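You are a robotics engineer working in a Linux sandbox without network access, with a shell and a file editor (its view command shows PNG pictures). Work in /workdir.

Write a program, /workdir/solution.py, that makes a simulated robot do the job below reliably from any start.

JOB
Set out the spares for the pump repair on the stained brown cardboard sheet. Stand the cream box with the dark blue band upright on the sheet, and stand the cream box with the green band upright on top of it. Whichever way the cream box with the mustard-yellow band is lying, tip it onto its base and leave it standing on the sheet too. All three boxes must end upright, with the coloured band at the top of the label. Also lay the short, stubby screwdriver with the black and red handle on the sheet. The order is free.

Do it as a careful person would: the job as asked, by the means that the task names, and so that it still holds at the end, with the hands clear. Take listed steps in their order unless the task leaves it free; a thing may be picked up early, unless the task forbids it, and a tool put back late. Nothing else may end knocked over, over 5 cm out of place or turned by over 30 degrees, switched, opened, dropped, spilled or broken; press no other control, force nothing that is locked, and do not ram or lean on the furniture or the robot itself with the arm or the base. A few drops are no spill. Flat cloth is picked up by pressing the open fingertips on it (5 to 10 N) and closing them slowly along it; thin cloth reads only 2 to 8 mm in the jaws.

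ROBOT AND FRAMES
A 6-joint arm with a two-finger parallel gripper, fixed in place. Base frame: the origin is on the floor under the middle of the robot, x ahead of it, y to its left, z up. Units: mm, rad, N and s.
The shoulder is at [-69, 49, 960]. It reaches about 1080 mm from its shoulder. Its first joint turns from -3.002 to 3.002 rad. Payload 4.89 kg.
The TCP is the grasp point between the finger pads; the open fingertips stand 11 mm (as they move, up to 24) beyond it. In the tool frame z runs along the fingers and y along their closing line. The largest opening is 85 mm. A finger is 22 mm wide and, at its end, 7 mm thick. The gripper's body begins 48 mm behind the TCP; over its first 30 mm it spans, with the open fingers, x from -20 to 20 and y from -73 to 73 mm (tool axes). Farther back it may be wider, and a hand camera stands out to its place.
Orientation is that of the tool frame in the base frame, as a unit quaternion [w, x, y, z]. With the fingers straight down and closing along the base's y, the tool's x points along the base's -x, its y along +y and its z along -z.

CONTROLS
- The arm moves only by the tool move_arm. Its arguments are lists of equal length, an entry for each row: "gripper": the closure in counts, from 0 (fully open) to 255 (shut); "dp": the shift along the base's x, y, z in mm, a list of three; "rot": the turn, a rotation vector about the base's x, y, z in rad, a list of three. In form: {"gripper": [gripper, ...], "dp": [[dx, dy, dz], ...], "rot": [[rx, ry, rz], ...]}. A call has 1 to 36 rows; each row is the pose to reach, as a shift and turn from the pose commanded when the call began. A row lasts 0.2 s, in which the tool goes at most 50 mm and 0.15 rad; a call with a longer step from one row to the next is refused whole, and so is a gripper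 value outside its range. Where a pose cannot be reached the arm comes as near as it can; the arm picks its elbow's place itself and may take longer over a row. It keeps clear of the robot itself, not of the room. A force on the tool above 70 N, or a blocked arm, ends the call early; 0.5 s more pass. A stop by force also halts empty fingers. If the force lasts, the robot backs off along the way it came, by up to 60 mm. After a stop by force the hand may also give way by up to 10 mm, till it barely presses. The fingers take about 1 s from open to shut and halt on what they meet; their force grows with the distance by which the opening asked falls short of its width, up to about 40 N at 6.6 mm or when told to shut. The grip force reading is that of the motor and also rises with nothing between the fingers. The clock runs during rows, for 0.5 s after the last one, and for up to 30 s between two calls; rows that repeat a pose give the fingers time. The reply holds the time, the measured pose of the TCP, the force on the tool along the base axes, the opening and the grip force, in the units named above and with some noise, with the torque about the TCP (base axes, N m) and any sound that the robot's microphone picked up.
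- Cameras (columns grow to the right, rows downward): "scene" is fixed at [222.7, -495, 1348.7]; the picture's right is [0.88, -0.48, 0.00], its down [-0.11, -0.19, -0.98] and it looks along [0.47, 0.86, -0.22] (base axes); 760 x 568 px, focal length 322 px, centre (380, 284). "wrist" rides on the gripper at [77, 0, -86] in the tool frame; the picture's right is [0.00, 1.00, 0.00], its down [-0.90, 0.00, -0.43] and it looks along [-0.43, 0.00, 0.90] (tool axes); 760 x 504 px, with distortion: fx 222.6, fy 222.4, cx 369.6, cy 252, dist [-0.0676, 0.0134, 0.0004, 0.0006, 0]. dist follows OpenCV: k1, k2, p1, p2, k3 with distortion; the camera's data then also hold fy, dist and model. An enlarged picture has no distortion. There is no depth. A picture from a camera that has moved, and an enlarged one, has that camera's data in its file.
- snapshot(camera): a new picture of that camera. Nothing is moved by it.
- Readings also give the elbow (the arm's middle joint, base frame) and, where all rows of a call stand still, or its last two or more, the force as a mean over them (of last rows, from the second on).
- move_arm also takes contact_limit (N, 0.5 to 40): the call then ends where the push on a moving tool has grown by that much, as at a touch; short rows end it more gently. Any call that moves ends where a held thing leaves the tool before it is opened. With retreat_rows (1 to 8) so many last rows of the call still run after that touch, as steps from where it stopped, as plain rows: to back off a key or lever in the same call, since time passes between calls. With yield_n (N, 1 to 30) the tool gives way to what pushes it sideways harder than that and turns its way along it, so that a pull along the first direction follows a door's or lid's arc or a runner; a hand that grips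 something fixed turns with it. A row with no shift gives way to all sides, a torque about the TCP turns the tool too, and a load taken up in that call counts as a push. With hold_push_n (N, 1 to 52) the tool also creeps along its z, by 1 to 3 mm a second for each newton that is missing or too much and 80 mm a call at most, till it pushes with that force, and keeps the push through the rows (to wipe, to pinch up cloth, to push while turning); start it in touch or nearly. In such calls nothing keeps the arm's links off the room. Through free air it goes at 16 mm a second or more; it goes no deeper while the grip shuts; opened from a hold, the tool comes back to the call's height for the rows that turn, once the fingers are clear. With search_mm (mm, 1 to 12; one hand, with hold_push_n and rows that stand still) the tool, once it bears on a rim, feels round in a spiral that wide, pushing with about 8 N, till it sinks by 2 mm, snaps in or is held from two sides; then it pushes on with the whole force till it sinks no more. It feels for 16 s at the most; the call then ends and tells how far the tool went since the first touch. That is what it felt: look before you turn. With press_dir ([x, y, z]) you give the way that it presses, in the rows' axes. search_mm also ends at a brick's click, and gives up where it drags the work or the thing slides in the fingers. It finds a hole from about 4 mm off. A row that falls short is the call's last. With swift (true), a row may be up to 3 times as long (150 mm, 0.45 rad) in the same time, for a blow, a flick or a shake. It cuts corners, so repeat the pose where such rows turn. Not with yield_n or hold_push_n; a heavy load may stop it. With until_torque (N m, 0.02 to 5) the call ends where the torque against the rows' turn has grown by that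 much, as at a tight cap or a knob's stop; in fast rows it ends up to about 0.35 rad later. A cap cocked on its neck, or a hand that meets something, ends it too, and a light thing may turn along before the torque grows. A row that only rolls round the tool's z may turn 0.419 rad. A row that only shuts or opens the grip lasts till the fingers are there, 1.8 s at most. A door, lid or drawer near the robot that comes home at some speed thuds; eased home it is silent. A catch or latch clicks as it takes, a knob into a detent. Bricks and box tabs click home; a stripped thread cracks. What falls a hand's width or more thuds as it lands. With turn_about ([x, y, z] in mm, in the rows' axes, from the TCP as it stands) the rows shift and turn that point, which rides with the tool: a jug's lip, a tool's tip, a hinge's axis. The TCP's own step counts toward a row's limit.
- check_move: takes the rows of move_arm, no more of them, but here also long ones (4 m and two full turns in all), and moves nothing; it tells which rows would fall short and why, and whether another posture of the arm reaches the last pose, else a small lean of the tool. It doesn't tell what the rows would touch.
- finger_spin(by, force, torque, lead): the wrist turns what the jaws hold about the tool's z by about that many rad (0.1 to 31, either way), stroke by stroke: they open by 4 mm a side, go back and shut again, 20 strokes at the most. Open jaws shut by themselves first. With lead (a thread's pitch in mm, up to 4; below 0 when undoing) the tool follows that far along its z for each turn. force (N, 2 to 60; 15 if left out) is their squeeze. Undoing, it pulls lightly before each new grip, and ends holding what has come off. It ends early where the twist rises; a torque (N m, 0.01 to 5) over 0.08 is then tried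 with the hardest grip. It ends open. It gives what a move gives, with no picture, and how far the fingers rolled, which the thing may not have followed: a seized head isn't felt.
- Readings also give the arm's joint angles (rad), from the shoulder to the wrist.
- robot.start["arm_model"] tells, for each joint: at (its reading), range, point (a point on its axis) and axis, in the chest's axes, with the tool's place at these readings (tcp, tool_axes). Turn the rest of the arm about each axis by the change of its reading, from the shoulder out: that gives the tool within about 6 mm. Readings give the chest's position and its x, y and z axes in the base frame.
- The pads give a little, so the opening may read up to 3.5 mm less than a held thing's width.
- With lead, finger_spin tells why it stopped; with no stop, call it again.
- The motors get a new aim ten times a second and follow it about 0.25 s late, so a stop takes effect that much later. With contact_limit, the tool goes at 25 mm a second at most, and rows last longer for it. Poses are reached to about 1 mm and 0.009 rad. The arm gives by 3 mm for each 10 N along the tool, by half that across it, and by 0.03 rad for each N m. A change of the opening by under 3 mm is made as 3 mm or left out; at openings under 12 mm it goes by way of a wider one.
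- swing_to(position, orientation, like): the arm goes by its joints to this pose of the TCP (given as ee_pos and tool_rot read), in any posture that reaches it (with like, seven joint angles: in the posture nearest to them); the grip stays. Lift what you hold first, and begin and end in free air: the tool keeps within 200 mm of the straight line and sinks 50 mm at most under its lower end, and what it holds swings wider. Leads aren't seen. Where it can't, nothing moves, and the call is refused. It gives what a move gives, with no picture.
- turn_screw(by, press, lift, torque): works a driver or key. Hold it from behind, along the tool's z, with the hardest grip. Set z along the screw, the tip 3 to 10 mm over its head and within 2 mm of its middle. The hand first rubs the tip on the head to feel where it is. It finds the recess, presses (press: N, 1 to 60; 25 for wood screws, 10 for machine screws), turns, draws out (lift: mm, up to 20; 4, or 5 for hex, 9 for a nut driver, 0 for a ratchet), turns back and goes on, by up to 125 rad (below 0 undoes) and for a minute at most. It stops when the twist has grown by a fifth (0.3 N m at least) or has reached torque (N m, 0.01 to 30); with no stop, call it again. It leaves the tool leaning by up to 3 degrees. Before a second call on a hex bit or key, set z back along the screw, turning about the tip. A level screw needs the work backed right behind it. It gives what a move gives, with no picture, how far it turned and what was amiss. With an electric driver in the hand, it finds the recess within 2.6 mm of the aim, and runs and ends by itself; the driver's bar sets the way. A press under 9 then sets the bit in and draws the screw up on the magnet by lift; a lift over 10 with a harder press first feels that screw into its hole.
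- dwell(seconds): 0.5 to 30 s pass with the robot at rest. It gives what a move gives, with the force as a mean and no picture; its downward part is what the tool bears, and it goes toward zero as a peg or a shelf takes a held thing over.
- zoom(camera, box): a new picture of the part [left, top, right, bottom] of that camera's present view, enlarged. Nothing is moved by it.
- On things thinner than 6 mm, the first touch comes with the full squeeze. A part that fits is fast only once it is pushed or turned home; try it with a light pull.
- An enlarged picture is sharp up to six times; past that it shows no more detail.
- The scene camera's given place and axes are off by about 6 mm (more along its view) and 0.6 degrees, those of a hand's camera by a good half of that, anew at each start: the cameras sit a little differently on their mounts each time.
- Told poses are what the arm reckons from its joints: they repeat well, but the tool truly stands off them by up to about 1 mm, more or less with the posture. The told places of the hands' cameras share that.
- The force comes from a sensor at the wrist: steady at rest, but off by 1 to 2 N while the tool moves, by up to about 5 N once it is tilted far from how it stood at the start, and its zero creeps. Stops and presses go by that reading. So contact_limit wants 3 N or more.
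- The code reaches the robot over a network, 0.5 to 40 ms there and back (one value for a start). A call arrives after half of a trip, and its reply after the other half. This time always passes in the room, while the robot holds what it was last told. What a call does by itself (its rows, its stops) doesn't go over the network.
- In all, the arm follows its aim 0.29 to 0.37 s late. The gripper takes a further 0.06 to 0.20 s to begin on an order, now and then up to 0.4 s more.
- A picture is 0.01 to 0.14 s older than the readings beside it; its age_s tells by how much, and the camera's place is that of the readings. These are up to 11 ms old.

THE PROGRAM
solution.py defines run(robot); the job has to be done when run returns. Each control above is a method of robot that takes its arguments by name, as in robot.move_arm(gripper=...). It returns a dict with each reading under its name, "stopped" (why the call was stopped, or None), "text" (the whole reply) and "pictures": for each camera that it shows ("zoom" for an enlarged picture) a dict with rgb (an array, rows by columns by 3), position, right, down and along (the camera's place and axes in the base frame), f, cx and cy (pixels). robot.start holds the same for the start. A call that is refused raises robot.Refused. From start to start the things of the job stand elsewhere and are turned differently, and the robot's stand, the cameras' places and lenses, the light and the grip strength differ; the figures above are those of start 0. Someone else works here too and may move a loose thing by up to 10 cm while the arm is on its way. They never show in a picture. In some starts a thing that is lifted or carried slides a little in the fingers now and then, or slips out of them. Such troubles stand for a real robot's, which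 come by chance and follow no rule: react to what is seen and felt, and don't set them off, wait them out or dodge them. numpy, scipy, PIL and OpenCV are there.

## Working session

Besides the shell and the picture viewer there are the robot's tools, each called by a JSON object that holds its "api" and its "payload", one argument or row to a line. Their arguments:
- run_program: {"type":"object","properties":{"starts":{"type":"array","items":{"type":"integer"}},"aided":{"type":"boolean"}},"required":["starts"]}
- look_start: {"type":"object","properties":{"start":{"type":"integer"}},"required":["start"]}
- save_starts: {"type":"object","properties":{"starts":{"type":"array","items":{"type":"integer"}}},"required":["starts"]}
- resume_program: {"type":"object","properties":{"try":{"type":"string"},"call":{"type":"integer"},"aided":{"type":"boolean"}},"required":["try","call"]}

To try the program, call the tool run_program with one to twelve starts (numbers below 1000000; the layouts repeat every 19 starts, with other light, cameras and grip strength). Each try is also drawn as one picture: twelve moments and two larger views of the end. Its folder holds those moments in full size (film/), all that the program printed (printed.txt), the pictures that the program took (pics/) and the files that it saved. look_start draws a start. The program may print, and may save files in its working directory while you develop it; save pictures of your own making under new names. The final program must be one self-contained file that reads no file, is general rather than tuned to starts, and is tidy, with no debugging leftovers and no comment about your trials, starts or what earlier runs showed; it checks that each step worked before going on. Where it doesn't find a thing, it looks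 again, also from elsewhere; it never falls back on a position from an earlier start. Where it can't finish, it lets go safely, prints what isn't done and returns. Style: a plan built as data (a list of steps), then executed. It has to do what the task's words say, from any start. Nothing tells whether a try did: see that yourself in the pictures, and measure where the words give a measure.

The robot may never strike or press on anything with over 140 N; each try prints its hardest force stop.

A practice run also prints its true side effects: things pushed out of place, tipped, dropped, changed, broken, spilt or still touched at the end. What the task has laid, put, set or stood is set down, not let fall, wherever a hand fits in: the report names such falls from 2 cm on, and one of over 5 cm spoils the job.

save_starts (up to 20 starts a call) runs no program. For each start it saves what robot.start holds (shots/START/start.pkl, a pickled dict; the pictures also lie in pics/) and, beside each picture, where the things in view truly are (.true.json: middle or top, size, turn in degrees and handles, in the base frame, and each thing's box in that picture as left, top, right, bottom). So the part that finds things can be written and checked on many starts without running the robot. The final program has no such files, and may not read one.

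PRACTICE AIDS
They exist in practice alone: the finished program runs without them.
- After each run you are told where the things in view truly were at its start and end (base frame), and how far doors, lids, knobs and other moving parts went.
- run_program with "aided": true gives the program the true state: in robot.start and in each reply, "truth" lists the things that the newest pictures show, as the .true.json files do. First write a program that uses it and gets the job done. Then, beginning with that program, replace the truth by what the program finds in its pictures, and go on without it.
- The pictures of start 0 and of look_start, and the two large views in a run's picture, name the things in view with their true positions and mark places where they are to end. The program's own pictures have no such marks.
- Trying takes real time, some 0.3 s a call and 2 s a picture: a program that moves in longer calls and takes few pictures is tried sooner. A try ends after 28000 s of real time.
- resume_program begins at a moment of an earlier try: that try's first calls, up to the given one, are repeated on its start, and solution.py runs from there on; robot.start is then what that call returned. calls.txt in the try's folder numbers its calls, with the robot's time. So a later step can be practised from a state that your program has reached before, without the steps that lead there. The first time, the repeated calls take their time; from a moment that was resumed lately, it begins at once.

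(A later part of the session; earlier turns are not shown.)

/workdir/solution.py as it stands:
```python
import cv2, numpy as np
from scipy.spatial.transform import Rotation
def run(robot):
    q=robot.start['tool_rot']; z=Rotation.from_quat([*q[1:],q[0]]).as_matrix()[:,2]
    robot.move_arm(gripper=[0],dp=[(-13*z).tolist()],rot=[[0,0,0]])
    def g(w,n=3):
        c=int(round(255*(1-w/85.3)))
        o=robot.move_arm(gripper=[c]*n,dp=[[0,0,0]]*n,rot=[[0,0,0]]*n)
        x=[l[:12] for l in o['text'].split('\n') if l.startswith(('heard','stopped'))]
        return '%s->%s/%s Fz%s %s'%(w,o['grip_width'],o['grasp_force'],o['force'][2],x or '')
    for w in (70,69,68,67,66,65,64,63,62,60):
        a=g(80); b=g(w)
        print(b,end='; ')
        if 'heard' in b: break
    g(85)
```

View /tmp/m.png

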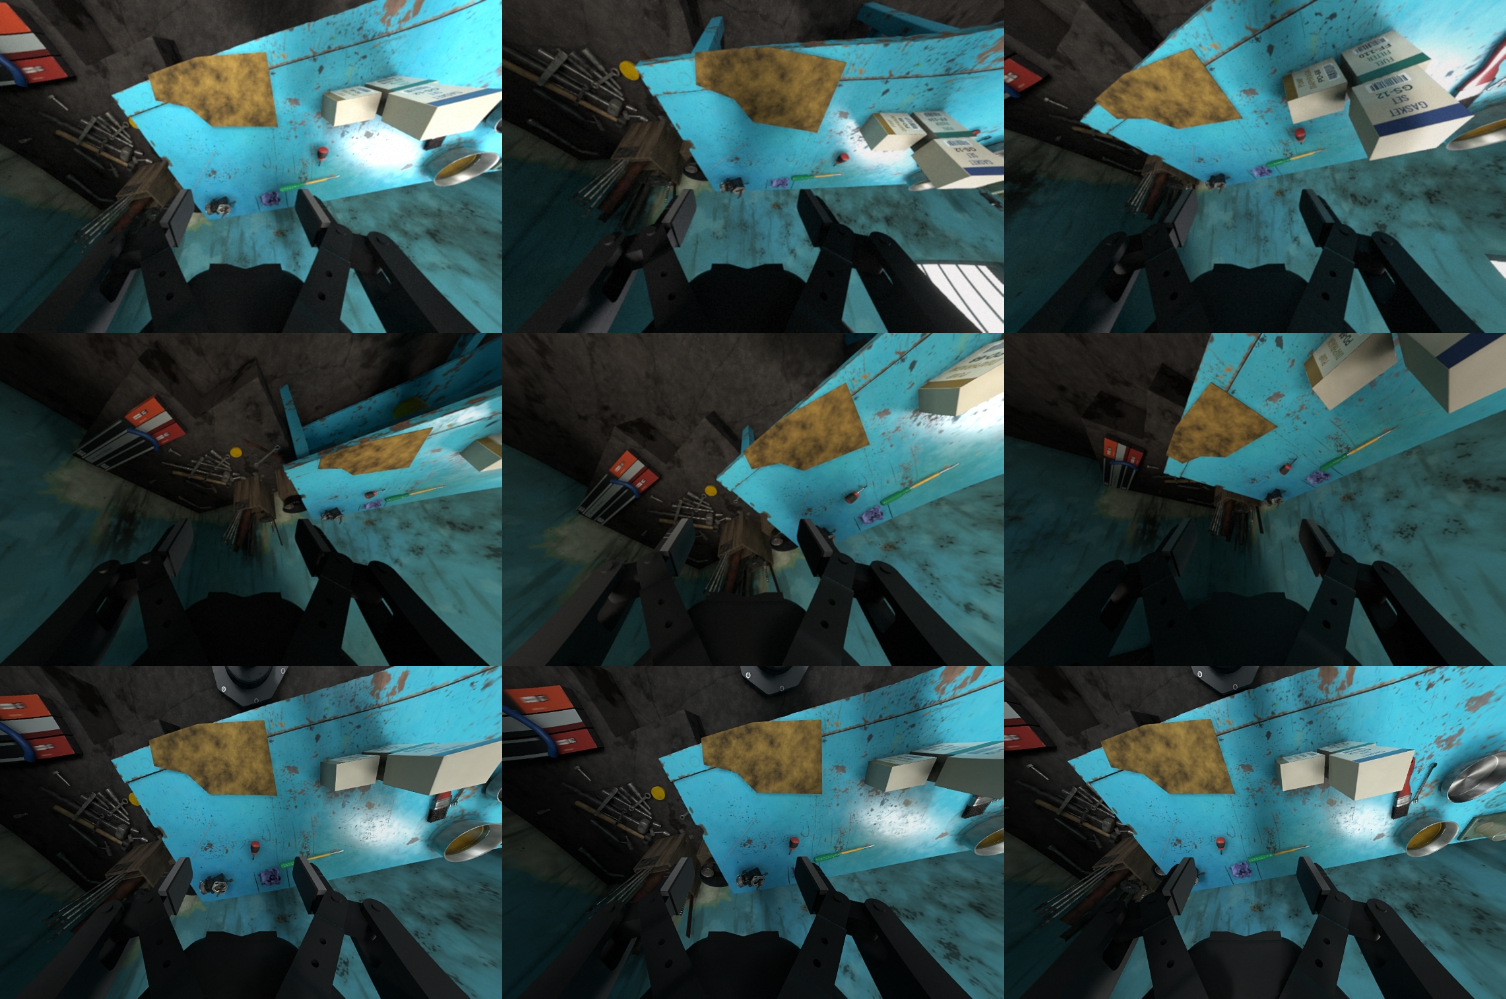

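```bash
cd /workdir; cat dev/build.sh; wc -l dev/parts/*; cat dev/parts/a_geom.py dev/parts/b_view.py
```

```text
#!/bin/bash
cd /workdir
if [ "$1" = final ]; then cat dev/parts/[a-y]_*.py > solution.py; else cat dev/parts/[a-z]_*.py > solution.py; fi
python -m pyflakes solution.py 2>/dev/null || python -m py_compile solution.py
  160 dev/parts/a_geom.py
  144 dev/parts/b_view.py
  272 dev/parts/c_boxes.py
  161 dev/parts/d_flat.py
  102 dev/parts/e_arm.py
  297 dev/parts/f_plan.py
  312 dev/parts/g_job.py
   70 dev/parts/z_dev.py
 1518 total
"""Set out the pump spares on the cardboard sheet.

The wrist camera is calibrated on the bench's paint marks, and models of the boxes, the
screwdriver and the sheet are fitted to its pictures. Each step of PLAN moves one thing along a
path that is checked for reach and clearance, and is repeated until a fresh look shows it done.
Lengths are in mm and angles in rad, in the base frame unless said otherwise.
"""
import itertools
from dataclasses import dataclass

import cv2
import numpy as np
from scipy import ndimage
from scipy.optimize import least_squares, minimize
from scipy.spatial.transform import Rotation

BLUE, GREEN, YELLOW = "blue-band box", "green-band box", "yellow-band box"
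DRIVER, SHEET = "stubby screwdriver", "cardboard sheet"
BOXES = (BLUE, GREEN, YELLOW)

# Each step: the thing, and what it is to end on. The stack is finished last, so that the arm
# never has to reach over it.
PLAN = [
    (DRIVER, SHEET),
    (BLUE, SHEET),
    (YELLOW, SHEET),
    (GREEN, BLUE),
]

# A box's axes: x along the label, y from the label to the back, z from the base to the band.
BOX_HALF = np.array([45.0, 35.0, 55.0])
# The screwdriver's x runs from the middle of its handle towards its tip.
DRIVER_RADIUS = 16.5
DRIVER_HALF = np.array([48.0, 18.0, DRIVER_RADIUS])
DRIVER_MIDDLE = np.array([26.0, 0.0, 0.0])
SHEET_THICKNESS = 5.0

X, Y, UP = np.eye(3)


class Trouble(Exception):
    """A step did not go as expected; the scene has to be looked at again."""


# ---------------------------------------------------------------------------------- geometry

def unit(v):
    return v / np.linalg.norm(v, axis=-1, keepdims=True)


def turn(rotvec):
    return Rotation.from_rotvec(rotvec.reshape(-1, 3)).as_matrix().reshape(*rotvec.shape, 3)


def turn_between(a, b):
    """The rotation vector that takes orientation a to b."""
    change = b @ np.swapaxes(a, -1, -2)
    return Rotation.from_matrix(change.reshape(-1, 3, 3)).as_rotvec().reshape(change.shape[:-1])


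def yawed(angle):
    return turn(np.multiply.outer(angle, UP))


def heading(angle):
    return np.stack([np.cos(angle), np.sin(angle), np.zeros_like(angle)], -1)


def bearing(v):
    return np.arctan2(v[..., 1], v[..., 0])


def shortfall(value, wanted):
    return np.maximum(wanted - value, 0)


def wrap(angle):
    return (angle + np.pi) % (2 * np.pi) - np.pi


def grid(*axes):
    """All combinations of the given coordinates, one point to a row."""
    return np.stack(np.meshgrid(*axes, indexing="ij"), -1).reshape(-1, len(axes)).astype(float)


@dataclass
class Pose:
    """A place and an orientation, or an array of them."""
    p: np.ndarray
    R: np.ndarray

    def __matmul__(self, other):
        return Pose(self.p + (self.R @ other.p[..., None])[..., 0], self.R @ other.R)

    def __getitem__(self, index):
        return Pose(self.p[index], self.R[index])

    def inverse(self):
        return Pose(-(self.p[..., None, :] @ self.R)[..., 0, :], np.swapaxes(self.R, -1, -2))

    def out(self, points):
        return points @ np.swapaxes(self.R, -1, -2) + (self.p if self.p.ndim == 1 else self.p[..., None, :])

    def into(self, points):
        return (points - self.p) @ self.R

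    def shifted(self, shift):
        return Pose(self.p + shift, self.R)

    def backed(self, distance):
        """Drawn back along its own z."""
        return self.shifted(-distance * self.R[..., 2])

    def near(self, other, distance, angle):
        return np.linalg.norm(self.p - other.p) < distance and np.linalg.norm(turn_between(self.R, other.R)) < angle


def block_distance(local, half):
    """Signed distance of points, given in a block's own axes, from that block."""
    d = np.abs(local) - half
    return np.linalg.norm(np.maximum(d, 0), axis=-1) + np.minimum(d.max(-1), 0)


def block_points(half, n):
    """Points spread over the faces of a block."""
    points = grid(*[np.linspace(-1, 1, n)] * 3)
    return points[np.abs(points).max(1) == 1] * half


def outside_of(name):
    """Points over the block that encloses a thing, in the thing's own axes."""
    return block_points(DRIVER_HALF, 3) + DRIVER_MIDDLE if name == DRIVER else block_points(BOX_HALF, 4)


def distance_from(name, pose, points):
    local = pose.into(points)
    return block_distance(local - DRIVER_MIDDLE, DRIVER_HALF) if name == DRIVER else block_distance(local, BOX_HALF)


def half_height(box):
    return np.abs(box.R[..., 2, :]) @ BOX_HALF


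def hidden_by(boxes, eye, points):
    """Which points lie behind one of the boxes, as seen from the eye."""
    hidden = np.zeros(len(points), bool)
    for box in boxes:
        start = box.into(eye)
        ray = box.into(points) - start + 1e-9
        near, far = (-BOX_HALF - start) / ray, (BOX_HALF - start) / ray
        enter, leave = np.minimum(near, far).max(1), np.maximum(near, far).min(1)
        hidden |= (enter < leave) & (enter < 0.995) & (leave > 0)
    return hidden


def finger_reach(opening):
    """How far the fingertips stand beyond the TCP."""
    return 24.0 - 13.0 * (opening / 85.0) ** 2.3


# ---------------------------------------------------------------------------------- pictures

MOUNT_SPREAD = np.array([3, 3, 3, 0.006, 0.006, 0.006])     # how far the camera may sit off its place


def ramp(value, zero, one):
    return np.clip((value - zero) / (one - zero), 0, 1)


def sample(image, uv):
    """The image's values at the given pixel positions."""
    flat = np.nan_to_num(uv).reshape(-1, 2).astype(np.float32)
    rows = np.resize(flat, (len(flat) // 1024 + 1, 1024, 2))
    values = cv2.remap(image, rows, None, cv2.INTER_LINEAR, borderMode=cv2.BORDER_REPLICATE)
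    return values.reshape(-1, *image.shape[2:])[:len(flat)].reshape(uv.shape[:-1] + image.shape[2:])


class View:
    """A wrist picture with its camera, and maps of the colours that matter."""

    def __init__(self, picture, hand, opening, mount=np.zeros(6), cast=np.zeros(3)):
        self.rgb = np.asarray(picture["rgb"])
        axes = np.column_stack([picture[k] for k in ("right", "down", "along")])
        self.told = Pose(np.array(picture["position"], float), Rotation.from_matrix(axes).as_matrix())
        self.hand = hand
        self.focal = np.array([picture["f"], picture.get("fy", picture["f"])], float)
        self.centre = np.array([picture["cx"], picture["cy"]], float) - 0.5
        self.dist = np.array(picture.get("dist", np.zeros(5)), float)
        self.opening = opening
        self.correct(mount, cast)

    def mounted(self, mount):
        return self.told @ Pose(mount[:3], turn(mount[3:]))

    def correct(self, mount, cast):
        """Apply the camera's mounting error and take out its colour cast."""
        self.camera = self.mounted(mount)
        self.free = self._free_of_hand()
        smooth = cv2.GaussianBlur(self.rgb.astype(np.float32), (0, 0), 0.7)
        self.tone = (np.log(smooth + 6) - cast).astype(np.float32)
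        rg, gb = self.tone[..., 0] - self.tone[..., 1], self.tone[..., 1] - self.tone[..., 2]
        white = np.percentile(self.tone[..., 1][self.free > 0], 90)
        light = self.tone.max(2) - white
        self.chroma = np.dstack([rg, gb])
        self.teal = ramp(rg, -0.25, -0.45) * ramp(gb, 0.2, 0.1) * ramp(gb, -0.55, -0.45)
        self.paint = (self.teal > 0.9) & (rg < -0.6) & (light > -0.6) & (self.free > 0)
        self.cream = (ramp(rg, -0.45, -0.25) * ramp(rg, 0.24, 0.14) * ramp(gb, -0.03, 0.03)
                      * ramp(gb, 0.42, 0.3) * ramp(light, -1.5, -1.1))
        self.brown = ramp(rg, -0.15, -0.05) * ramp(rg, 0.5, 0.4) * ramp(gb, 0.25, 0.35)
        self.backdrop = np.max([self.teal, self.brown * ramp(light, -1.6, -1.2), ramp(light, -0.4, -0.2)], 0)
        self.red = ramp(rg, 0.15, 0.5) * ramp(gb, 0.4, 0.25) * self.free
        self.black = (ramp(light, -0.25, -0.55) * ramp(rg, -0.7, -0.35) * ramp(rg, 0.5, 0.15)
                      * ramp(gb, 0.35, 0.2) * self.free)

    def pixels(self, points):
        local = self.camera.into(points)
        x, y = np.moveaxis(local[..., :2] / np.maximum(local[..., 2:], 1e-3), -1, 0)
        k1, k2, p1, p2, k3 = self.dist
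        r = np.minimum(x * x + y * y, 25)
        radial = 1 + r * (k1 + r * (k2 + r * k3))
        bent = np.stack([x * radial + 2 * p1 * x * y + p2 * (r + 2 * x * x),
                         y * radial + 2 * p2 * x * y + p1 * (r + 2 * y * y)], -1)
        return np.clip(bent * self.focal + self.centre, -5000, 5000)

    def local_rays(self, uv):
        ideal = cv2.undistortPointsIter(((uv - self.centre) / self.focal).reshape(-1, 1, 2), np.eye(3),
                                        self.dist, None, None, (cv2.TERM_CRITERIA_COUNT, 30, 0))
        return unit(np.c_[ideal.reshape(-1, 2), np.ones(len(uv))])

    def shows(self, points, boxes=()):
        """Which points are in the picture, and neither behind the hand nor behind a box."""
        flat = points.reshape(-1, 3)
        seen = sample(self.free, self.pixels(flat)) > 0.99
        return (seen & ~hidden_by(boxes, self.camera.p, flat)).reshape(points.shape[:-1])

    def _free_of_hand(self):
        free = np.zeros(self.rgb.shape[:2], np.float32)
        free[3:-3, 3:-3] = 1
        w, tip = self.opening / 2, finger_reach(self.opening)
        parts = [grid([-24, 24], [-34, 34], [-47, -80])]
        for side in (-1, 1):
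            pad = grid([-12, 12], [w - 1.5, w + 10], [tip, tip - 40])
            link = np.vstack([grid([-20, 20], [w - 2, w + 22], [tip - 39]), grid([-20, 20], [4, 68], [-76])])
            parts += [pad * [1, side, 1], link * [1, side, 1]]
        for part in parts:
            outline = cv2.convexHull(self.pixels(self.hand.out(part)).round().astype(np.int32))
            cv2.fillConvexPoly(free, outline, 0)
        return cv2.erode(free, np.ones((5, 5), np.uint8))


def onto_plane(camera, local_rays, z):
    rays = local_rays @ camera.R.T
    return camera.p + rays * ((z - camera.p[2]) / rays[:, 2:])


def shared_marks(views):
    """Marks on the bench's paint that two views share: (view, rays, view, rays) for each pair."""
    sift, found = cv2.SIFT_create(contrastThreshold=0.015), []
    for view in views:
        on_paint = (cv2.blur(view.paint.astype(np.float32), (21, 21)) > 0.4) & (view.free > 0)
        marks, codes = sift.detectAndCompute(view.rgb[..., 1:].mean(2).astype(np.uint8), on_paint.astype(np.uint8))
        if len(marks) > 10:
            found.append((view, view.local_rays(np.array([m.pt for m in marks]) - 0.25), codes))
    pairs = []
    for (a, rays_a, codes_a), (b, rays_b, codes_b) in itertools.combinations(found, 2):
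        good = [m for m, n in cv2.BFMatcher().knnMatch(codes_a, codes_b, k=2) if m.distance < 0.8 * n.distance]
        if good and np.linalg.norm(a.told.p - b.told.p) > 60:
            pairs.append((a, rays_a[[m.queryIdx for m in good]], b, rays_b[[m.trainIdx for m in good]]))
    return pairs


def calibrate(views):
    """The bench's height and the camera's mounting error, or None if too few marks are seen."""
    pairs = shared_marks(views)
    if not pairs:
        return None

    def misses(z, mount):
        return np.vstack([onto_plane(a.mounted(mount), ra, z) - onto_plane(b.mounted(mount), rb, z)
                          for a, ra, b, rb in pairs])[:, :2]

    def agreeing(z, mount, within):
        return np.linalg.norm(misses(z, mount), axis=1) < within

    def residuals(fit, keep):
        miss = misses(fit[0], fit[1:])[keep].ravel()
        return np.r_[miss / (1 + miss ** 2) ** 0.25 * np.sqrt(50 / keep.sum()), fit[1:] / MOUNT_SPREAD]

    heights = np.arange(300.0, min(v.told.p[2] for v in views) - 100, 4)
    fit = np.r_[max(heights, key=lambda z: agreeing(z, np.zeros(6), 12).sum()), np.zeros(6)]
    for within in (20, 6, 3):
        keep = agreeing(fit[0], fit[1:], within)
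        if keep.sum() < 30:
            return None
        fit = least_squares(residuals, fit, x_scale=np.r_[3, MOUNT_SPREAD], args=(keep,)).x
    return fit[0], fit[1:]


def colour_cast(views):
    """The camera's tint in log RGB, judged by the bench's blue paint."""
    rg, gb = np.median(np.vstack([v.chroma[v.paint] for v in views]), axis=0) - (-0.86, -0.115)
    return np.array([rg, 0.0, -gb])
```

```bash
cd /workdir; cat dev/parts/c_boxes.py
```

```text
# ------------------------------------------------------------------------------ finding boxes

def _edge_samples():
    """Points along a box's edges, with each edge's direction and the normals of its two faces."""
    axes, rows = np.eye(3), []
    for along, i, j in ((0, 1, 2), (1, 2, 0), (2, 0, 1)):
        for a, b, t in grid([-1, 1], [-1, 1], np.linspace(-0.9, 0.9, 12)):
            rows.append([(a * axes[i] + b * axes[j] + t * axes[along]) * BOX_HALF,
                         axes[along], a * axes[i], b * axes[j]])
    return np.moveaxis(np.array(rows), 1, 0)


def _face_samples():
    """Points within a box's faces, with the faces' normals."""
    axes, rows, spots = np.eye(3), [], np.linspace(-0.8, 0.8, 5)
    for across, i, j in ((0, 1, 2), (1, 2, 0), (2, 0, 1)):
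        for side, a, b in grid([-1, 1], spots, spots):
            rows.append([(side * axes[across] + a * axes[i] + b * axes[j]) * BOX_HALF, side * axes[across]])
    return np.moveaxis(np.array(rows), 1, 0)


EDGE_POINTS, EDGE_DIRECTIONS, EDGE_FACE_A, EDGE_FACE_B = _edge_samples()
FACE_POINTS, FACE_NORMALS = _face_samples()
HALF_TURNS = [np.eye(3)] + [turn(np.pi * axis) for axis in np.eye(3)]
RESTING = [np.eye(3), turn(Y * np.pi / 2), turn(X * np.pi / 2)]     # standing, on a side, on a face
BAND_POINTS = grid(np.linspace(-36, 36, 9), [-BOX_HALF[1]], [42, 45, 48])
LABEL_POINTS = grid(np.linspace(-36, 36, 7), [-BOX_HALF[1]], np.linspace(-44, 22, 5))
BAND_HUES = {BLUE: -2.1, GREEN: 3.0, YELLOW: 1.2}       # the angle of a band's tint against its label
GOOD_FIT = 0.6


def edge_profiles(view, box, others, reach):
    """For the box's visible edge points: how strong an edge the picture has at each step across."""
    to_eye = unit(box.into(view.camera.p) - EDGE_POINTS)
    facing_a, facing_b = (to_eye * EDGE_FACE_A).sum(1), (to_eye * EDGE_FACE_B).sum(1)
    index = np.flatnonzero((np.maximum(facing_a, facing_b) > 0.1) & view.shows(box.out(EDGE_POINTS), others))
    points = box.out(EDGE_POINTS[index])
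    uv = view.pixels(points)
    normal = unit(view.pixels(points + EDGE_DIRECTIONS[index] @ box.R.T) - uv + 1e-9) @ [[0, 1], [-1, 0]]
    normal *= np.sign(((uv - view.pixels(box.p)) * normal).sum(1, keepdims=True) + 1e-9)
    steps = np.arange(-reach - 2, reach + 2.5)
    line = uv[:, None] + steps[:, None] * normal[:, None]
    tangent = (normal @ [[0, 1], [-1, 0]])[:, None]
    tone = sum(sample(view.tone, line + t * tangent) for t in (-1.5, 0, 1.5)) / 3
    contrast = np.linalg.norm(tone[:, 3:-1] - tone[:, 1:-3], axis=2)
    cream = sample(view.cream, line)
    outline = (np.minimum(facing_a, facing_b) < 0)[index, None]
    beside = np.where(outline, cream[:, :-4], np.maximum(cream[:, :-4], cream[:, 4:]))
    return index, uv, normal, contrast * (sample(view.free, line[:, 2:-2]) > 0.99), beside


def edge_matches(view, box, others, reach):
    """Pair each visible edge point with the likeliest edge pixel within reach."""
    index, uv, normal, contrast, beside = edge_profiles(view, box, others, reach + 1)
    before, here, after = contrast[:, :-2], contrast[:, 1:-1], contrast[:, 2:]
    steps = np.arange(-reach, reach + 0.5)
    strength = (here >= before) * (here >= after) * here / (here + 0.1) * (0.4 + 0.6 * beside[:, 1:-1])
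    best = np.arange(len(index)), np.argmax(strength * np.exp(-0.4 * (steps / reach) ** 2), 1)
    bend = np.minimum(before[best] - 2 * here[best] + after[best], -1e-6)
    offset = steps[best[1]] + np.clip((before[best] - after[best]) / (2 * bend), -0.5, 0.5)
    return index, uv + offset[:, None] * normal, normal, strength[best] * (here[best] > 0.05)


def edge_support(view, box, others):
    """From 0 to 1, for each of the box's visible edge points: whether the picture has an edge there."""
    index, found, normal, strength = edge_matches(view, box, others, 3)
    miss = ((view.pixels(box.out(EDGE_POINTS[index])) - found) * normal).sum(1)
    allowed = 1.0 + view.focal[0] / np.linalg.norm(box.p - view.camera.p) * 0.7
    return ramp(np.abs(miss), allowed + 1, allowed - 0.5) * ramp(strength, 0.1, 0.3)


def edge_score(views, box, others):
    """How well the pictures bear out a box's edges alone, for where shadows hide its colour."""
    support = np.concatenate([edge_support(view, box, others) for view in views])
    return support.sum() / max(len(support), 16)


def box_score(views, box, others):
    """From 0 to 1: how well the pictures bear out the box's edges and its cream faces."""
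    faces, points = [], box.out(FACE_POINTS)
    for view in views:
        facing = (unit(box.into(view.camera.p) - FACE_POINTS) * FACE_NORMALS).sum(1)
        seen = (facing > 0.25) & view.shows(points, others)
        printed_or_shaded = np.maximum(np.abs(FACE_NORMALS[seen, 1]), FACE_NORMALS[seen] @ box.R[2] < 0.5)
        faces.extend(np.minimum(sample(view.cream, view.pixels(points[seen])) + 0.5 * printed_or_shaded, 1))
    return edge_score(views, box, others) * ramp(np.mean(faces), 0.3, 0.9) if len(faces) >= 10 else 0.0


def fit_box(views, box, others, freedom, reaches=(10, 6, 4, 3, 2)):
    """Move a box onto its edges in the pictures. Each row of freedom is a shift and a turn about
    its middle, as large as is to be expected."""
    def moved(amounts):
        twist = amounts @ freedom
        return Pose(box.p + twist[:3], turn(twist[3:]) @ box.R)

    amounts = np.zeros(len(freedom))
    for reach in reaches:
        matches = [(view, *edge_matches(view, moved(amounts), others, reach)) for view in views]
        strength = np.concatenate([m[4] for m in matches])

        def misses(a):
            pose = moved(a)
            return np.concatenate([((view.pixels(pose.out(EDGE_POINTS[index])) - found) * normal).sum(1)
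                                   for view, index, found, normal, _ in matches])

        base, step = misses(amounts), np.zeros(len(freedom))
        slope = np.column_stack([misses(amounts + 0.01 * e) - base for e in np.eye(len(freedom))]) / 0.01
        for scale in (0.6 * reach, 0.4 * reach, 0.3 * reach, 0.3 * reach):
            weight = strength / (1 + ((base + slope @ step) / scale) ** 2) ** 2
            normal_matrix = slope.T @ (slope * weight[:, None]) + 10 * np.eye(len(freedom))
            step = -np.linalg.solve(normal_matrix, slope.T @ (base * weight) + 10 * amounts)
        amounts = amounts + step
    return moved(amounts)


def resting_freedom(rise=0.5):
    """What is unknown of a box that rests on something level."""
    return np.diag([15, 15, rise, 0.004, 0.004, 0.2])


def held_freedom(hand):
    """What is unknown of a box between the pads: it can slide and pivot on them."""
    return np.kron(np.eye(2), hand.R.T) * np.array([[12], [1.5], [12], [0.015], [0.25], [0.015]])


def top_candidates(views, area, z, half):
    """Places and headings at which a level cream rectangle at height z shows best in all views."""
    cell = 4.0
    xs, ys = (np.arange(lo, hi, cell) for lo, hi in zip(*area))
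    points = grid(xs, ys, [z]).reshape(len(xs), len(ys), 3)
    cream, count, tensor = np.ones(points.shape[:2], np.float32), 0, 0
    for view in views:
        uv = view.pixels(points)
        seen = (sample(view.free, uv) > 0.99).astype(np.float32)
        cream = np.minimum(cream, np.maximum(sample(view.cream, uv), 1 - seen))
        tone = sample(view.tone, uv)
        gx, gy = (cv2.Sobel(tone, cv2.CV_32F, *d, scale=0.25) for d in ((0, 1), (1, 0)))
        moments = np.dstack([(gx * gx).sum(2), (gx * gy).sum(2), (gy * gy).sum(2)])
        tensor = tensor + moments * (seen / (moments[..., 0] + moments[..., 2] + 0.03))[..., None]
        count = count + seen
    tensor = cv2.GaussianBlur((tensor / np.maximum(count, 1)[..., None]).astype(np.float32), (0, 0), 0.6)
    cream *= count > 0
    centres = np.argwhere(cv2.blur(cream, (13, 13)) > 0.55)
    if not len(centres):
        return []
    spots, scores, angles = np.linspace(-0.85, 0.85, 7), [], np.arange(0, np.pi, np.pi / 30)
    for angle in angles:
        axes = turn(UP * angle)[:2, :2]

        def at(image, local):
            return sample(image, (centres[:, None] + local * half @ axes.T / cell)[..., ::-1])

        sides = []
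        for local, (nx, ny) in ((grid([1], spots), axes[:, 0]), (grid(spots, [1]), axes[:, 1])):
            sides += [at(tensor, sign * local).mean(1) @ [nx * nx, 2 * nx * ny, ny * ny] for sign in (-1, 1)]
        scores.append(np.prod(np.array(sides) + 0.08, 0) ** 0.25 * at(cream, grid(spots, spots)).mean(1))
    best_angle, best, found = np.argmax(scores, 0), np.max(scores, 0), []
    while best.max() > 0.2 and len(found) < 5:
        k = np.argmax(best)
        found.append((best[k], points[tuple(centres[k])], angles[best_angle[k]]))
        best[np.linalg.norm(centres - centres[k], axis=1) * cell < 25] = 0
    return found


def without(things, thing):
    return [other for other in things if other is not thing]


def boxes_overlap(a, b):
    return block_distance(a.into(b.out(grid(*[np.linspace(-1, 1, 5)] * 3) * BOX_HALF)), BOX_HALF).min() < -10


def raised(box, bench):
    return box.p[2] - half_height(box) > bench + 45


def stands_on(top, box):
    return (abs(top.p[2] - half_height(top) - box.p[2] - half_height(box)) < 12
            and np.linalg.norm((top.p - box.p)[:2]) < 70)


def find_support(views, top, bench, others, expected):
    """The box under a raised one, found by its sides, with its score."""
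    foot = top.p - UP * half_height(top)
    resting = RESTING[0] if foot[2] - bench > 102 else RESTING[1]
    level = top.R[:, np.argmin(np.abs(top.R[2]))]
    guesses = [Pose(foot + [dx, dy, -np.abs(resting[2]) @ BOX_HALF], turn(UP * (bearing(level) + angle)) @ resting)
               for dx, dy, angle in grid([-18, 0, 18], [-18, 0, 18], [0, np.pi / 2])]
    guesses += [box for box in expected if stands_on(top, box)]
    fits = [fit_box(views, guess, others, resting_freedom(), (6, 4, 3, 2)) for guess in guesses]
    return max(((edge_score(views, fit, others), fit) for fit in fits), key=lambda pair: pair[0])


def find_boxes(views, area, bench, expected):
    """Up to three boxes that rest on the bench or on each other; which is which is left open."""
    guesses = []
    for level, resting in itertools.product((0, 90, 110), RESTING):
        half = np.abs(resting) @ BOX_HALF
        z = bench + SHEET_THICKNESS / 2 + level + 2 * half[2]
        for score, top, angle in top_candidates(views, area, z, half[:2]):
            guesses.append((score, Pose(top - UP * half[2], turn(UP * angle) @ resting)))
    guesses.sort(key=lambda pair: -pair[0])
    freedom = resting_freedom(rise=2.5)
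    fits = [fit_box(views, guess, [], freedom, (5, 4, 3, 2)) for guess in expected + [g for _, g in guesses[:16]]]
    boxes = []
    while fits and len(boxes) < len(BOXES):
        scores = [box_score(views, fit, boxes) for fit in fits]
        if max(scores) < GOOD_FIT:
            break
        boxes.append(fits[int(np.argmax(scores))])
        fits = [fit for fit in fits if not boxes_overlap(fit, boxes[-1])]
    for top in [box for box in boxes if raised(box, bench)]:
        boxes = [box for box in boxes if not stands_on(top, box)]
        score, support = find_support(views, top, bench, boxes, expected)
        boxes = boxes + [support] if score > GOOD_FIT else [box for box in boxes if box is not top]
    boxes = [fit_box(views, box, without(boxes, box), freedom, (3, 2)) for box in boxes]
    return sorted(boxes, key=lambda box: -box_score(views, box, without(boxes, box)))[:len(BOXES)]


def read_band(views, box, others):
    """Which box this is, and its pose with the band at the top of the label; None if not seen."""
    best, best_match = None, 0.17
    for half_turn in HALF_TURNS:
        pose, tints, weights = Pose(box.p, box.R @ half_turn), [], []
        for view in views:
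            band, label = (sample(view.chroma, view.pixels(points[view.shows(points, others)]))
                           for points in (pose.out(BAND_POINTS), pose.out(LABEL_POINTS)))
            rims = pose.out(grid([0], [-BOX_HALF[1]], [38, 55]))
            width = np.linalg.norm(np.subtract(*view.pixels(rims)))
            if unit(rims[0] - view.camera.p) @ pose.R[:, 1] > 0.2 and width > 3.5 and min(len(band), len(label)) >= 8:
                tints.append(np.median(band, 0) - np.median(label, 0))
                weights.append(width ** 2)
        tint = np.average(tints, 0, weights) if tints else np.zeros(2)
        for name, hue in BAND_HUES.items():
            match = np.linalg.norm(tint) * ramp(abs(wrap(bearing(tint) - hue)), 0.7, 0.3)
            if match > best_match:
                best, best_match = (name, pose), match
    return best


def name_boxes(views, found, known):
    """Tell the boxes apart by their bands, or else by where they were. Also gives the others."""
    named, unread = {}, []
    for box in found:
        band = read_band(views, box, without(found, box))
        if band and band[0] not in named:
            named[band[0]] = band[1]
        else:
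            unread.append(box)
    for distance in (20, 120):
        for box, name, half_turn in itertools.product(unread, BOXES, HALF_TURNS):
            pose = Pose(box.p, box.R @ half_turn)
            if (name in known and name not in named and any(box is other for other in unread)
                    and pose.near(known[name], distance, 0.8) and abs(pose.p[2] - known[name].p[2]) < 9):
                named[name], unread = pose, without(unread, box)
    return named, unread


def refit_held_box(view, held, others):
    """A held box's pose in the tool frame, which may have changed by sliding or pivoting."""
    hand, best, best_score = view.hand, held, 0.6
    for pivot, slide in grid([0, -0.2, 0.2, -0.45, 0.45], [0, 12, 25]):
        guess = (hand @ Pose(np.zeros(3), turn(Y * pivot)) @ held).shifted(-UP * slide)
        fit = fit_box([view], guess, others, held_freedom(hand), (14, 8, 5, 3, 2))
        score = edge_score([view], fit, others)
        if score > best_score + 0.03:
            best, best_score = hand.inverse() @ fit, score
        if best_score > 0.85:
            break
    return best
```

```bash
cd /workdir; cat dev/parts/d_flat.py dev/parts/e_arm.py
```

```text
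# ------------------------------------------------------- finding the screwdriver and the sheet

# The handle's outline as (x, radius, whether it is red up to the next point), and the shaft's x.
HANDLE = np.array([(-22, 0, 1), (-21.5, 7, 1), (-19.5, 12, 1), (-16.5, 15, 1), (-11.5, 16.3, 0), (-6, 16.6, 0),
                   (0, 16.6, 0), (8, 16, 0), (14, 14.5, 0), (20, 12.3, 1), (24, 12.6, 1), (28.5, 12.4, 1),
                   (30, 10.5, 1), (30.2, 4, 1)])
SHAFT = np.arange(46.0, 71, 4)
AROUND_DRIVER = 48 * heading(np.arange(16) * np.pi / 8) - UP * DRIVER_RADIUS
GOOD_DRIVER = 0.5


def driver_scores(views, places, z, boxes):
    """From 0 to 1, for each row (x, y, heading): how well the pictures show the screwdriver there."""
    centre = np.c_[places[:, :2], np.full(len(places), z)][:, None]
    axis = heading(places[:, 2:])
    ring, angle = grid(np.arange(len(HANDLE) - 1), np.arange(10) * np.pi / 5).T
    start, end = HANDLE[ring.astype(int)], HANDLE[ring.astype(int) + 1]
    (x, r, _), (dx, dr, _), is_red = (start + end).T[..., None] / 2, (end - start).T[..., None], start[:, 2]
    total, weights = 0, 0
    for view in views:
        side = unit(np.cross(axis, view.camera.p - centre))
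        outward = np.cos(angle)[:, None] * np.cross(side, axis) + np.sin(angle)[:, None] * side
        points = centre + x * axis + r * outward
        to_eye, to_bulge = unit(view.camera.p - points), centre + 2 * axis - points
        ahead = np.maximum((to_bulge * to_eye).sum(2), 0)
        clear = ramp(np.sqrt((to_bulge ** 2).sum(2) - ahead ** 2), 14, 16.5)
        uv = view.pixels(points)
        area = np.maximum(((dx * outward - dr * axis) * r * to_eye).sum(2), 0) * clear * sample(view.free, uv)
        red, black = ((sample(image, uv) * area) @ part / (area @ part + 1e-6)
                      for image, part in ((view.red, is_red), (view.black, 1 - is_red)))

        def along(image, xs, across):
            return sample(image, view.pixels(centre + xs[:, None] * axis + across * side))

        beside = np.minimum(*(along(view.black + view.red, HANDLE[4:10, 0], d).mean(1) for d in (-23, 23)))
        shaft = np.minimum(*(np.linalg.norm(along(view.tone, SHAFT, 0) - along(view.tone, SHAFT, d), axis=2)
                             for d in (-7, 7)))
        around = view.pixels(centre + AROUND_DRIVER)
        on_bench = sample(view.backdrop * view.free, around).sum(1) / (sample(view.free, around).sum(1) + 1e-6)
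        score = (np.sqrt(red * black) * (1 - 0.6 * beside) * ramp(on_bench, 0.3, 0.6)
                 * (0.7 + 0.3 * ramp(shaft, 0.05, 0.45).mean(1)))
        weight = view.shows(centre + np.array([[-20], [10]]) * axis, boxes).all(1)
        weight = weight / np.linalg.norm(view.camera.p - centre[:, 0], axis=1) ** 2
        total, weights = total + score * weight, weights + weight
    return total / np.maximum(weights, 1e-12)


def find_driver(views, area, z, boxes, expected=None):
    """The screwdriver's pose, sought where expected and round each red patch; None if not seen."""
    patches = []
    for view in views:
        centres = cv2.connectedComponentsWithStats((view.red > 0.8).astype(np.uint8))[3][1:]
        for point in onto_plane(view.camera, view.local_rays(centres), z + 5) if len(centres) else ():
            inside = (point[:2] > area[0]).all() and (point[:2] < area[1]).all()
            if inside and all(np.linalg.norm(point - other) > 8 for other in patches):
                patches.append(point)
    along, angle = grid([-18, 27], np.arange(0, 2 * np.pi, np.pi / 12)).T
    guesses = [(1.0, np.r_[expected.p[:2], bearing(expected.R[:, 0])])] if expected else []
    for x, y, _ in patches[:80]:
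        places = np.c_[x - along * np.cos(angle), y - along * np.sin(angle), angle]
        scores = driver_scores(views, places, z, boxes).reshape(2, -1)
        guesses += [(row.max(), places[k * len(row) + np.argmax(row)]) for k, row in enumerate(scores)]
    best, best_score = None, GOOD_DRIVER
    for _, place in sorted(guesses, key=lambda pair: -pair[0])[:6]:
        for step in (5, 4, 3, 2, 2, 1, 1, 0.5):
            places = place + grid(*[[0, -step, step]] * 3) * [1, 1, 0.04]
            scores = driver_scores(views, places, z, boxes)
            place = places[np.argmax(scores)]
        if scores.max() > best_score:
            best, best_score = Pose(np.array([*place[:2], z]), turn(UP * place[2])), scores.max()
    return best


class Region:
    """A level patch, kept as the distance to its outline, positive inside."""
    CELL = 2.5

    def __init__(self, mask, corner):
        self.pose = Pose(corner, np.eye(3))
        mask = np.pad(mask[1:-1, 1:-1], 1)
        inside, outside = ndimage.distance_transform_edt(mask), ndimage.distance_transform_edt(~mask)
        self.field = ((inside - outside + np.where(mask, -0.5, 0.5)) * self.CELL).astype(np.float32)

    @classmethod
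    def cells(cls, area, z):
        xs, ys = (np.arange(lo, hi, cls.CELL) for lo, hi in zip(*area))
        return grid(xs, ys, [z]).reshape(len(xs), len(ys), 3)

    def depth(self, points):
        return sample(self.field, self.pose.into(points)[..., 1::-1] / self.CELL)

    def points(self, least, most=np.inf, stride=1):
        """Points of the patch whose depth lies in the given range."""
        field = self.field[::stride, ::stride]
        cells = np.argwhere((field >= least) & (field <= most)) * stride * self.CELL
        return self.pose.out(np.c_[cells, np.zeros(len(cells))])


def brownness(views, points, boxes):
    """How brown the points look, and whether any view shows them."""
    seen = np.array([view.shows(points, boxes) for view in views])
    brown = np.array([sample(view.brown, view.pixels(points)) for view in views])
    return (brown * seen).sum(0) / np.maximum(seen.sum(0), 1), seen.any(0)


def find_sheet(views, area, bench, boxes):
    """The largest brown patch at the bench's height, if it is seen whole; else None."""
    cells = Region.cells(area, bench + SHEET_THICKNESS)
    brown, seen = brownness(views, cells, boxes)
    labels, count = ndimage.label(ndimage.binary_opening(brown > 0.55, iterations=2))
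    if not count:
        return None
    mask = ndimage.binary_fill_holes(labels == 1 + np.argmax(np.bincount(labels.ravel())[1:]))
    rim = ndimage.binary_dilation(mask, iterations=3) & ~mask
    if mask.sum() * Region.CELL ** 2 < 20000 or seen[rim].mean() < 0.95:
        return None
    return Region(mask, cells[0, 0])


def track_sheet(views, sheet, boxes):
    """The motion that takes the sheet's outline to where the pictures show it; None if they don't."""
    rim = np.vstack([sheet.points(1, 12, 2), sheet.points(-12, -1, 2)])[::2]
    sign, middle = np.sign(sheet.depth(rim)), rim.mean(0)
    cells = Region.cells((rim.min(0)[:2] - 140, rim.max(0)[:2] + 140), middle[2])
    brown, seen = brownness(views, cells, boxes)
    evidence = np.dstack([(2 * brown - 1) * seen, seen]).astype(np.float32)

    def motion(m):
        return Pose(middle + [m[0], m[1], 0], turn(UP * m[2])) @ Pose(-middle, np.eye(3))

    def agreement(m):
        votes, count = sample(evidence, (motion(m).out(rim) - cells[0, 0])[:, 1::-1] / Region.CELL).T
        return votes @ sign / max(count.sum(), 0.35 * len(rim))

    def refine(m):
        simplex = m + np.vstack([np.zeros(3), np.diag([4, 4, 0.03])])
        return minimize(lambda v: -agreement(v), m, method="Nelder-Mead", options={"initial_simplex": simplex}).x

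    best = refine(np.zeros(3))
    if agreement(best) < 0.7 and len(views) > 1:
        shifts = np.arange(-120, 121, 12)
        best = refine(max(grid(shifts, shifts, np.arange(-0.6, 0.61, 0.1)), key=agreement))
    return motion(best) if agreement(best) > 0.6 else None


def find_clutter(views, area, bench, sheet, things):
    """The bench's top as far as it is seen, and the parts of it that other things cover."""
    cells = Region.cells(area, bench)
    boxes = [pose for name, pose in things.items() if name != DRIVER]
    seen = np.array([view.shows(cells, boxes) for view in views])
    bare = (np.array([sample(view.teal, view.pixels(cells)) for view in views]) * seen).max(0) > 0.5
    bare |= sheet.depth(cells) > -8
    top = np.zeros(bare.shape, np.uint8)
    wide = ndimage.binary_opening(bare, iterations=6).astype(np.uint8)
    cv2.fillConvexPoly(top, cv2.convexHull(cv2.findNonZero(wide)), 1)
    covered = ndimage.binary_erosion(top, iterations=6) & seen.any(0) & ~bare
    for name, pose in things.items():
        covered &= distance_from(name, pose, cells) > 12
    return Region(top > 0, cells[0, 0]), Region(covered, cells[0, 0])


# ------------------------------------------------------------------------------------ the arm

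UPPER_ARM, FOREARM, WRIST_LINK, HAND_LENGTH, TOOL_OFFSET, FOREARM_OFFSET = 425, 392, 100, 242, 134, 7
JOINT_RANGES = np.array([(-2.9, 2.9), (-0.15, 1.85), (-1.0, 2.6), (-1.05, 4.65), (0.35, 2.8), (-2.95, 2.95)])
HAND_DOWN = turn(Y * np.pi)
CAMERA_PLACE = np.array([77.0, 0.0, -86.0])
FULLY_OPEN = 85.3
ROWS_PER_CALL = 36


def hand_spheres(opening):
    """Spheres (x, y, z, radius) in the tool frame that cover the fingers, the body and the camera."""
    side, tip = opening / 2, finger_reach(opening)
    finger = np.vstack([grid([-7, 7], [side + 4], [tip - 4, tip - 20], [4]),
                        [(0, side + 10, tip - 42, 14), (0, side + 8, -66, 22)]])
    return np.vstack([finger, finger * [1, -1, 1, 1], grid([0], [0], [-118, -165, -210], [45]),
                      [(0, 0, -72, 24), (-50, 0, -88, 24), (83, 0, -98, 26)]])


class Arm:
    """The robot's arm and gripper: what they can reach, and moving them."""

    def __init__(self, robot):
        self.robot = robot
        self.root = np.array(robot.start["chest position"]) + robot.start["arm_model"]["point"][0]
        self.asked = FULLY_OPEN
        self._read(robot.start)

    def _read(self, reply):
        w, x, y, z = reply["tool_rot"]
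        self.hand = Pose(np.array(reply["ee_pos"], float), Rotation.from_quat([x, y, z, w]).as_matrix())
        self.opening, self.squeeze = reply["grip_width"], reply["grasp_force"]

    def posture(self, hand):
        """For hand poses: the joint angles, the room left to the limits of reach (in mm, negative
        beyond them), and spheres that cover the wrist and forearm, as centres and radii."""
        x, y, z = np.moveaxis(hand.R, -1, 0)
        wrist = hand.p - HAND_LENGTH * z - self.root
        radius = np.maximum(np.hypot(wrist[..., 0], wrist[..., 1]), TOOL_OFFSET + 1)
        swing = bearing(wrist) - np.arcsin(TOOL_OFFSET / radius)
        ahead, across = heading(swing), heading(swing + np.pi / 2)
        link = unit(np.cross(z, across) + 1e-9)
        end = wrist - WRIST_LINK * link
        out, height = (end * ahead).sum(-1), end[..., 2]
        span = np.hypot(out, height)
        elbow = np.arccos(np.clip((span ** 2 - UPPER_ARM ** 2 - FOREARM ** 2) / (2 * UPPER_ARM * FOREARM), -1, 1))
        shoulder = np.arctan2(out, height) - np.arctan2(FOREARM * np.sin(elbow), UPPER_ARM + FOREARM * np.cos(elbow))
        joints = np.stack([swing, shoulder, elbow,
                           shoulder + elbow + np.arctan2(link[..., 2], (link * ahead).sum(-1)),
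                           np.arccos(np.clip((z * across).sum(-1), -1, 1)),
                           np.arctan2((y * link).sum(-1), -(x * link).sum(-1))], -1)
        room = 200 * np.minimum(joints - JOINT_RANGES[:, 0], JOINT_RANGES[:, 1] - joints).min(-1)
        room = np.minimum(room, np.minimum(UPPER_ARM + FOREARM - 6 - span, radius - 260))
        near = UPPER_ARM * (np.sin(shoulder)[..., None] * ahead + np.cos(shoulder)[..., None] * UP)
        far = end + (FOREARM_OFFSET - TOOL_OFFSET) * across
        centres = [wrist, end, (end + far) / 2] + [far + share * (near - far) for share in (0, 0.2, 0.4, 0.6, 0.8)]
        return joints, room, np.stack(centres, -2) + self.root, np.full(len(centres), 50.0)

    def counts(self):
        return int(np.clip(round(255 * (1 - self.asked / FULLY_OPEN)), 0, 255))

    def send(self, poses, **options):
        """Pass through the poses, a row each. Tells whether a touch ended the move early."""
        while len(poses.p):
            turns = turn_between(self.hand.R, poses.R[:ROWS_PER_CALL])
            rows = int(np.argmax(np.r_[np.linalg.norm(turns, axis=1) > 2.5, True]))
            try:
                reply = self.robot.move_arm(gripper=[self.counts()] * rows, rot=turns[:rows].tolist(),
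                                            dp=(poses.p[:rows] - self.hand.p).tolist(), **options)
            except self.robot.Refused as refusal:
                raise Trouble(f"a move was refused: {refusal}") from None
            self._read(reply)
            if reply["stopped"] and "as was asked" in reply["stopped"]:
                return True
            if reply["stopped"] or not self.hand.near(poses[rows - 1], 12, 0.1):
                raise Trouble(f"the arm stopped short: {reply['stopped'] or 'out of reach'}")
            poses = poses[rows:]
        return False

    def straight(self, goal, step=15, **options):
        shift, twist = goal.p - self.hand.p, turn_between(self.hand.R, goal.R)
        rows = int(max(np.linalg.norm(shift) / step, np.linalg.norm(twist) / 0.08)) + 1
        share = np.arange(1, rows + 1)[:, None] / rows
        return self.send(Pose(self.hand.p + share * shift, turn(share * twist) @ self.hand.R), **options)

    def set_opening(self, opening):
        self.asked = opening
        self._read(self.robot.move_arm(gripper=[self.counts()] * 3, dp=[[0, 0, 0]] * 3, rot=[[0, 0, 0]] * 3))

    def close(self, grip):
        """Shut the fingers until they press as hard as wanted. The gripper makes no small changes,
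        so each tighter try starts from a wider opening."""
        self.set_opening(grip.touching)
        for _ in range(3):
            if self.squeeze > 0.75 * grip.squeeze or self.asked <= grip.least:
                return
            more = max(self.opening - self.asked, 1) * (grip.squeeze / max(self.squeeze, 0.1) - 1)
            tighter = max(self.asked - min(more, 3), grip.least)
            self.set_opening(self.opening + 4)
            self.set_opening(tighter)
```

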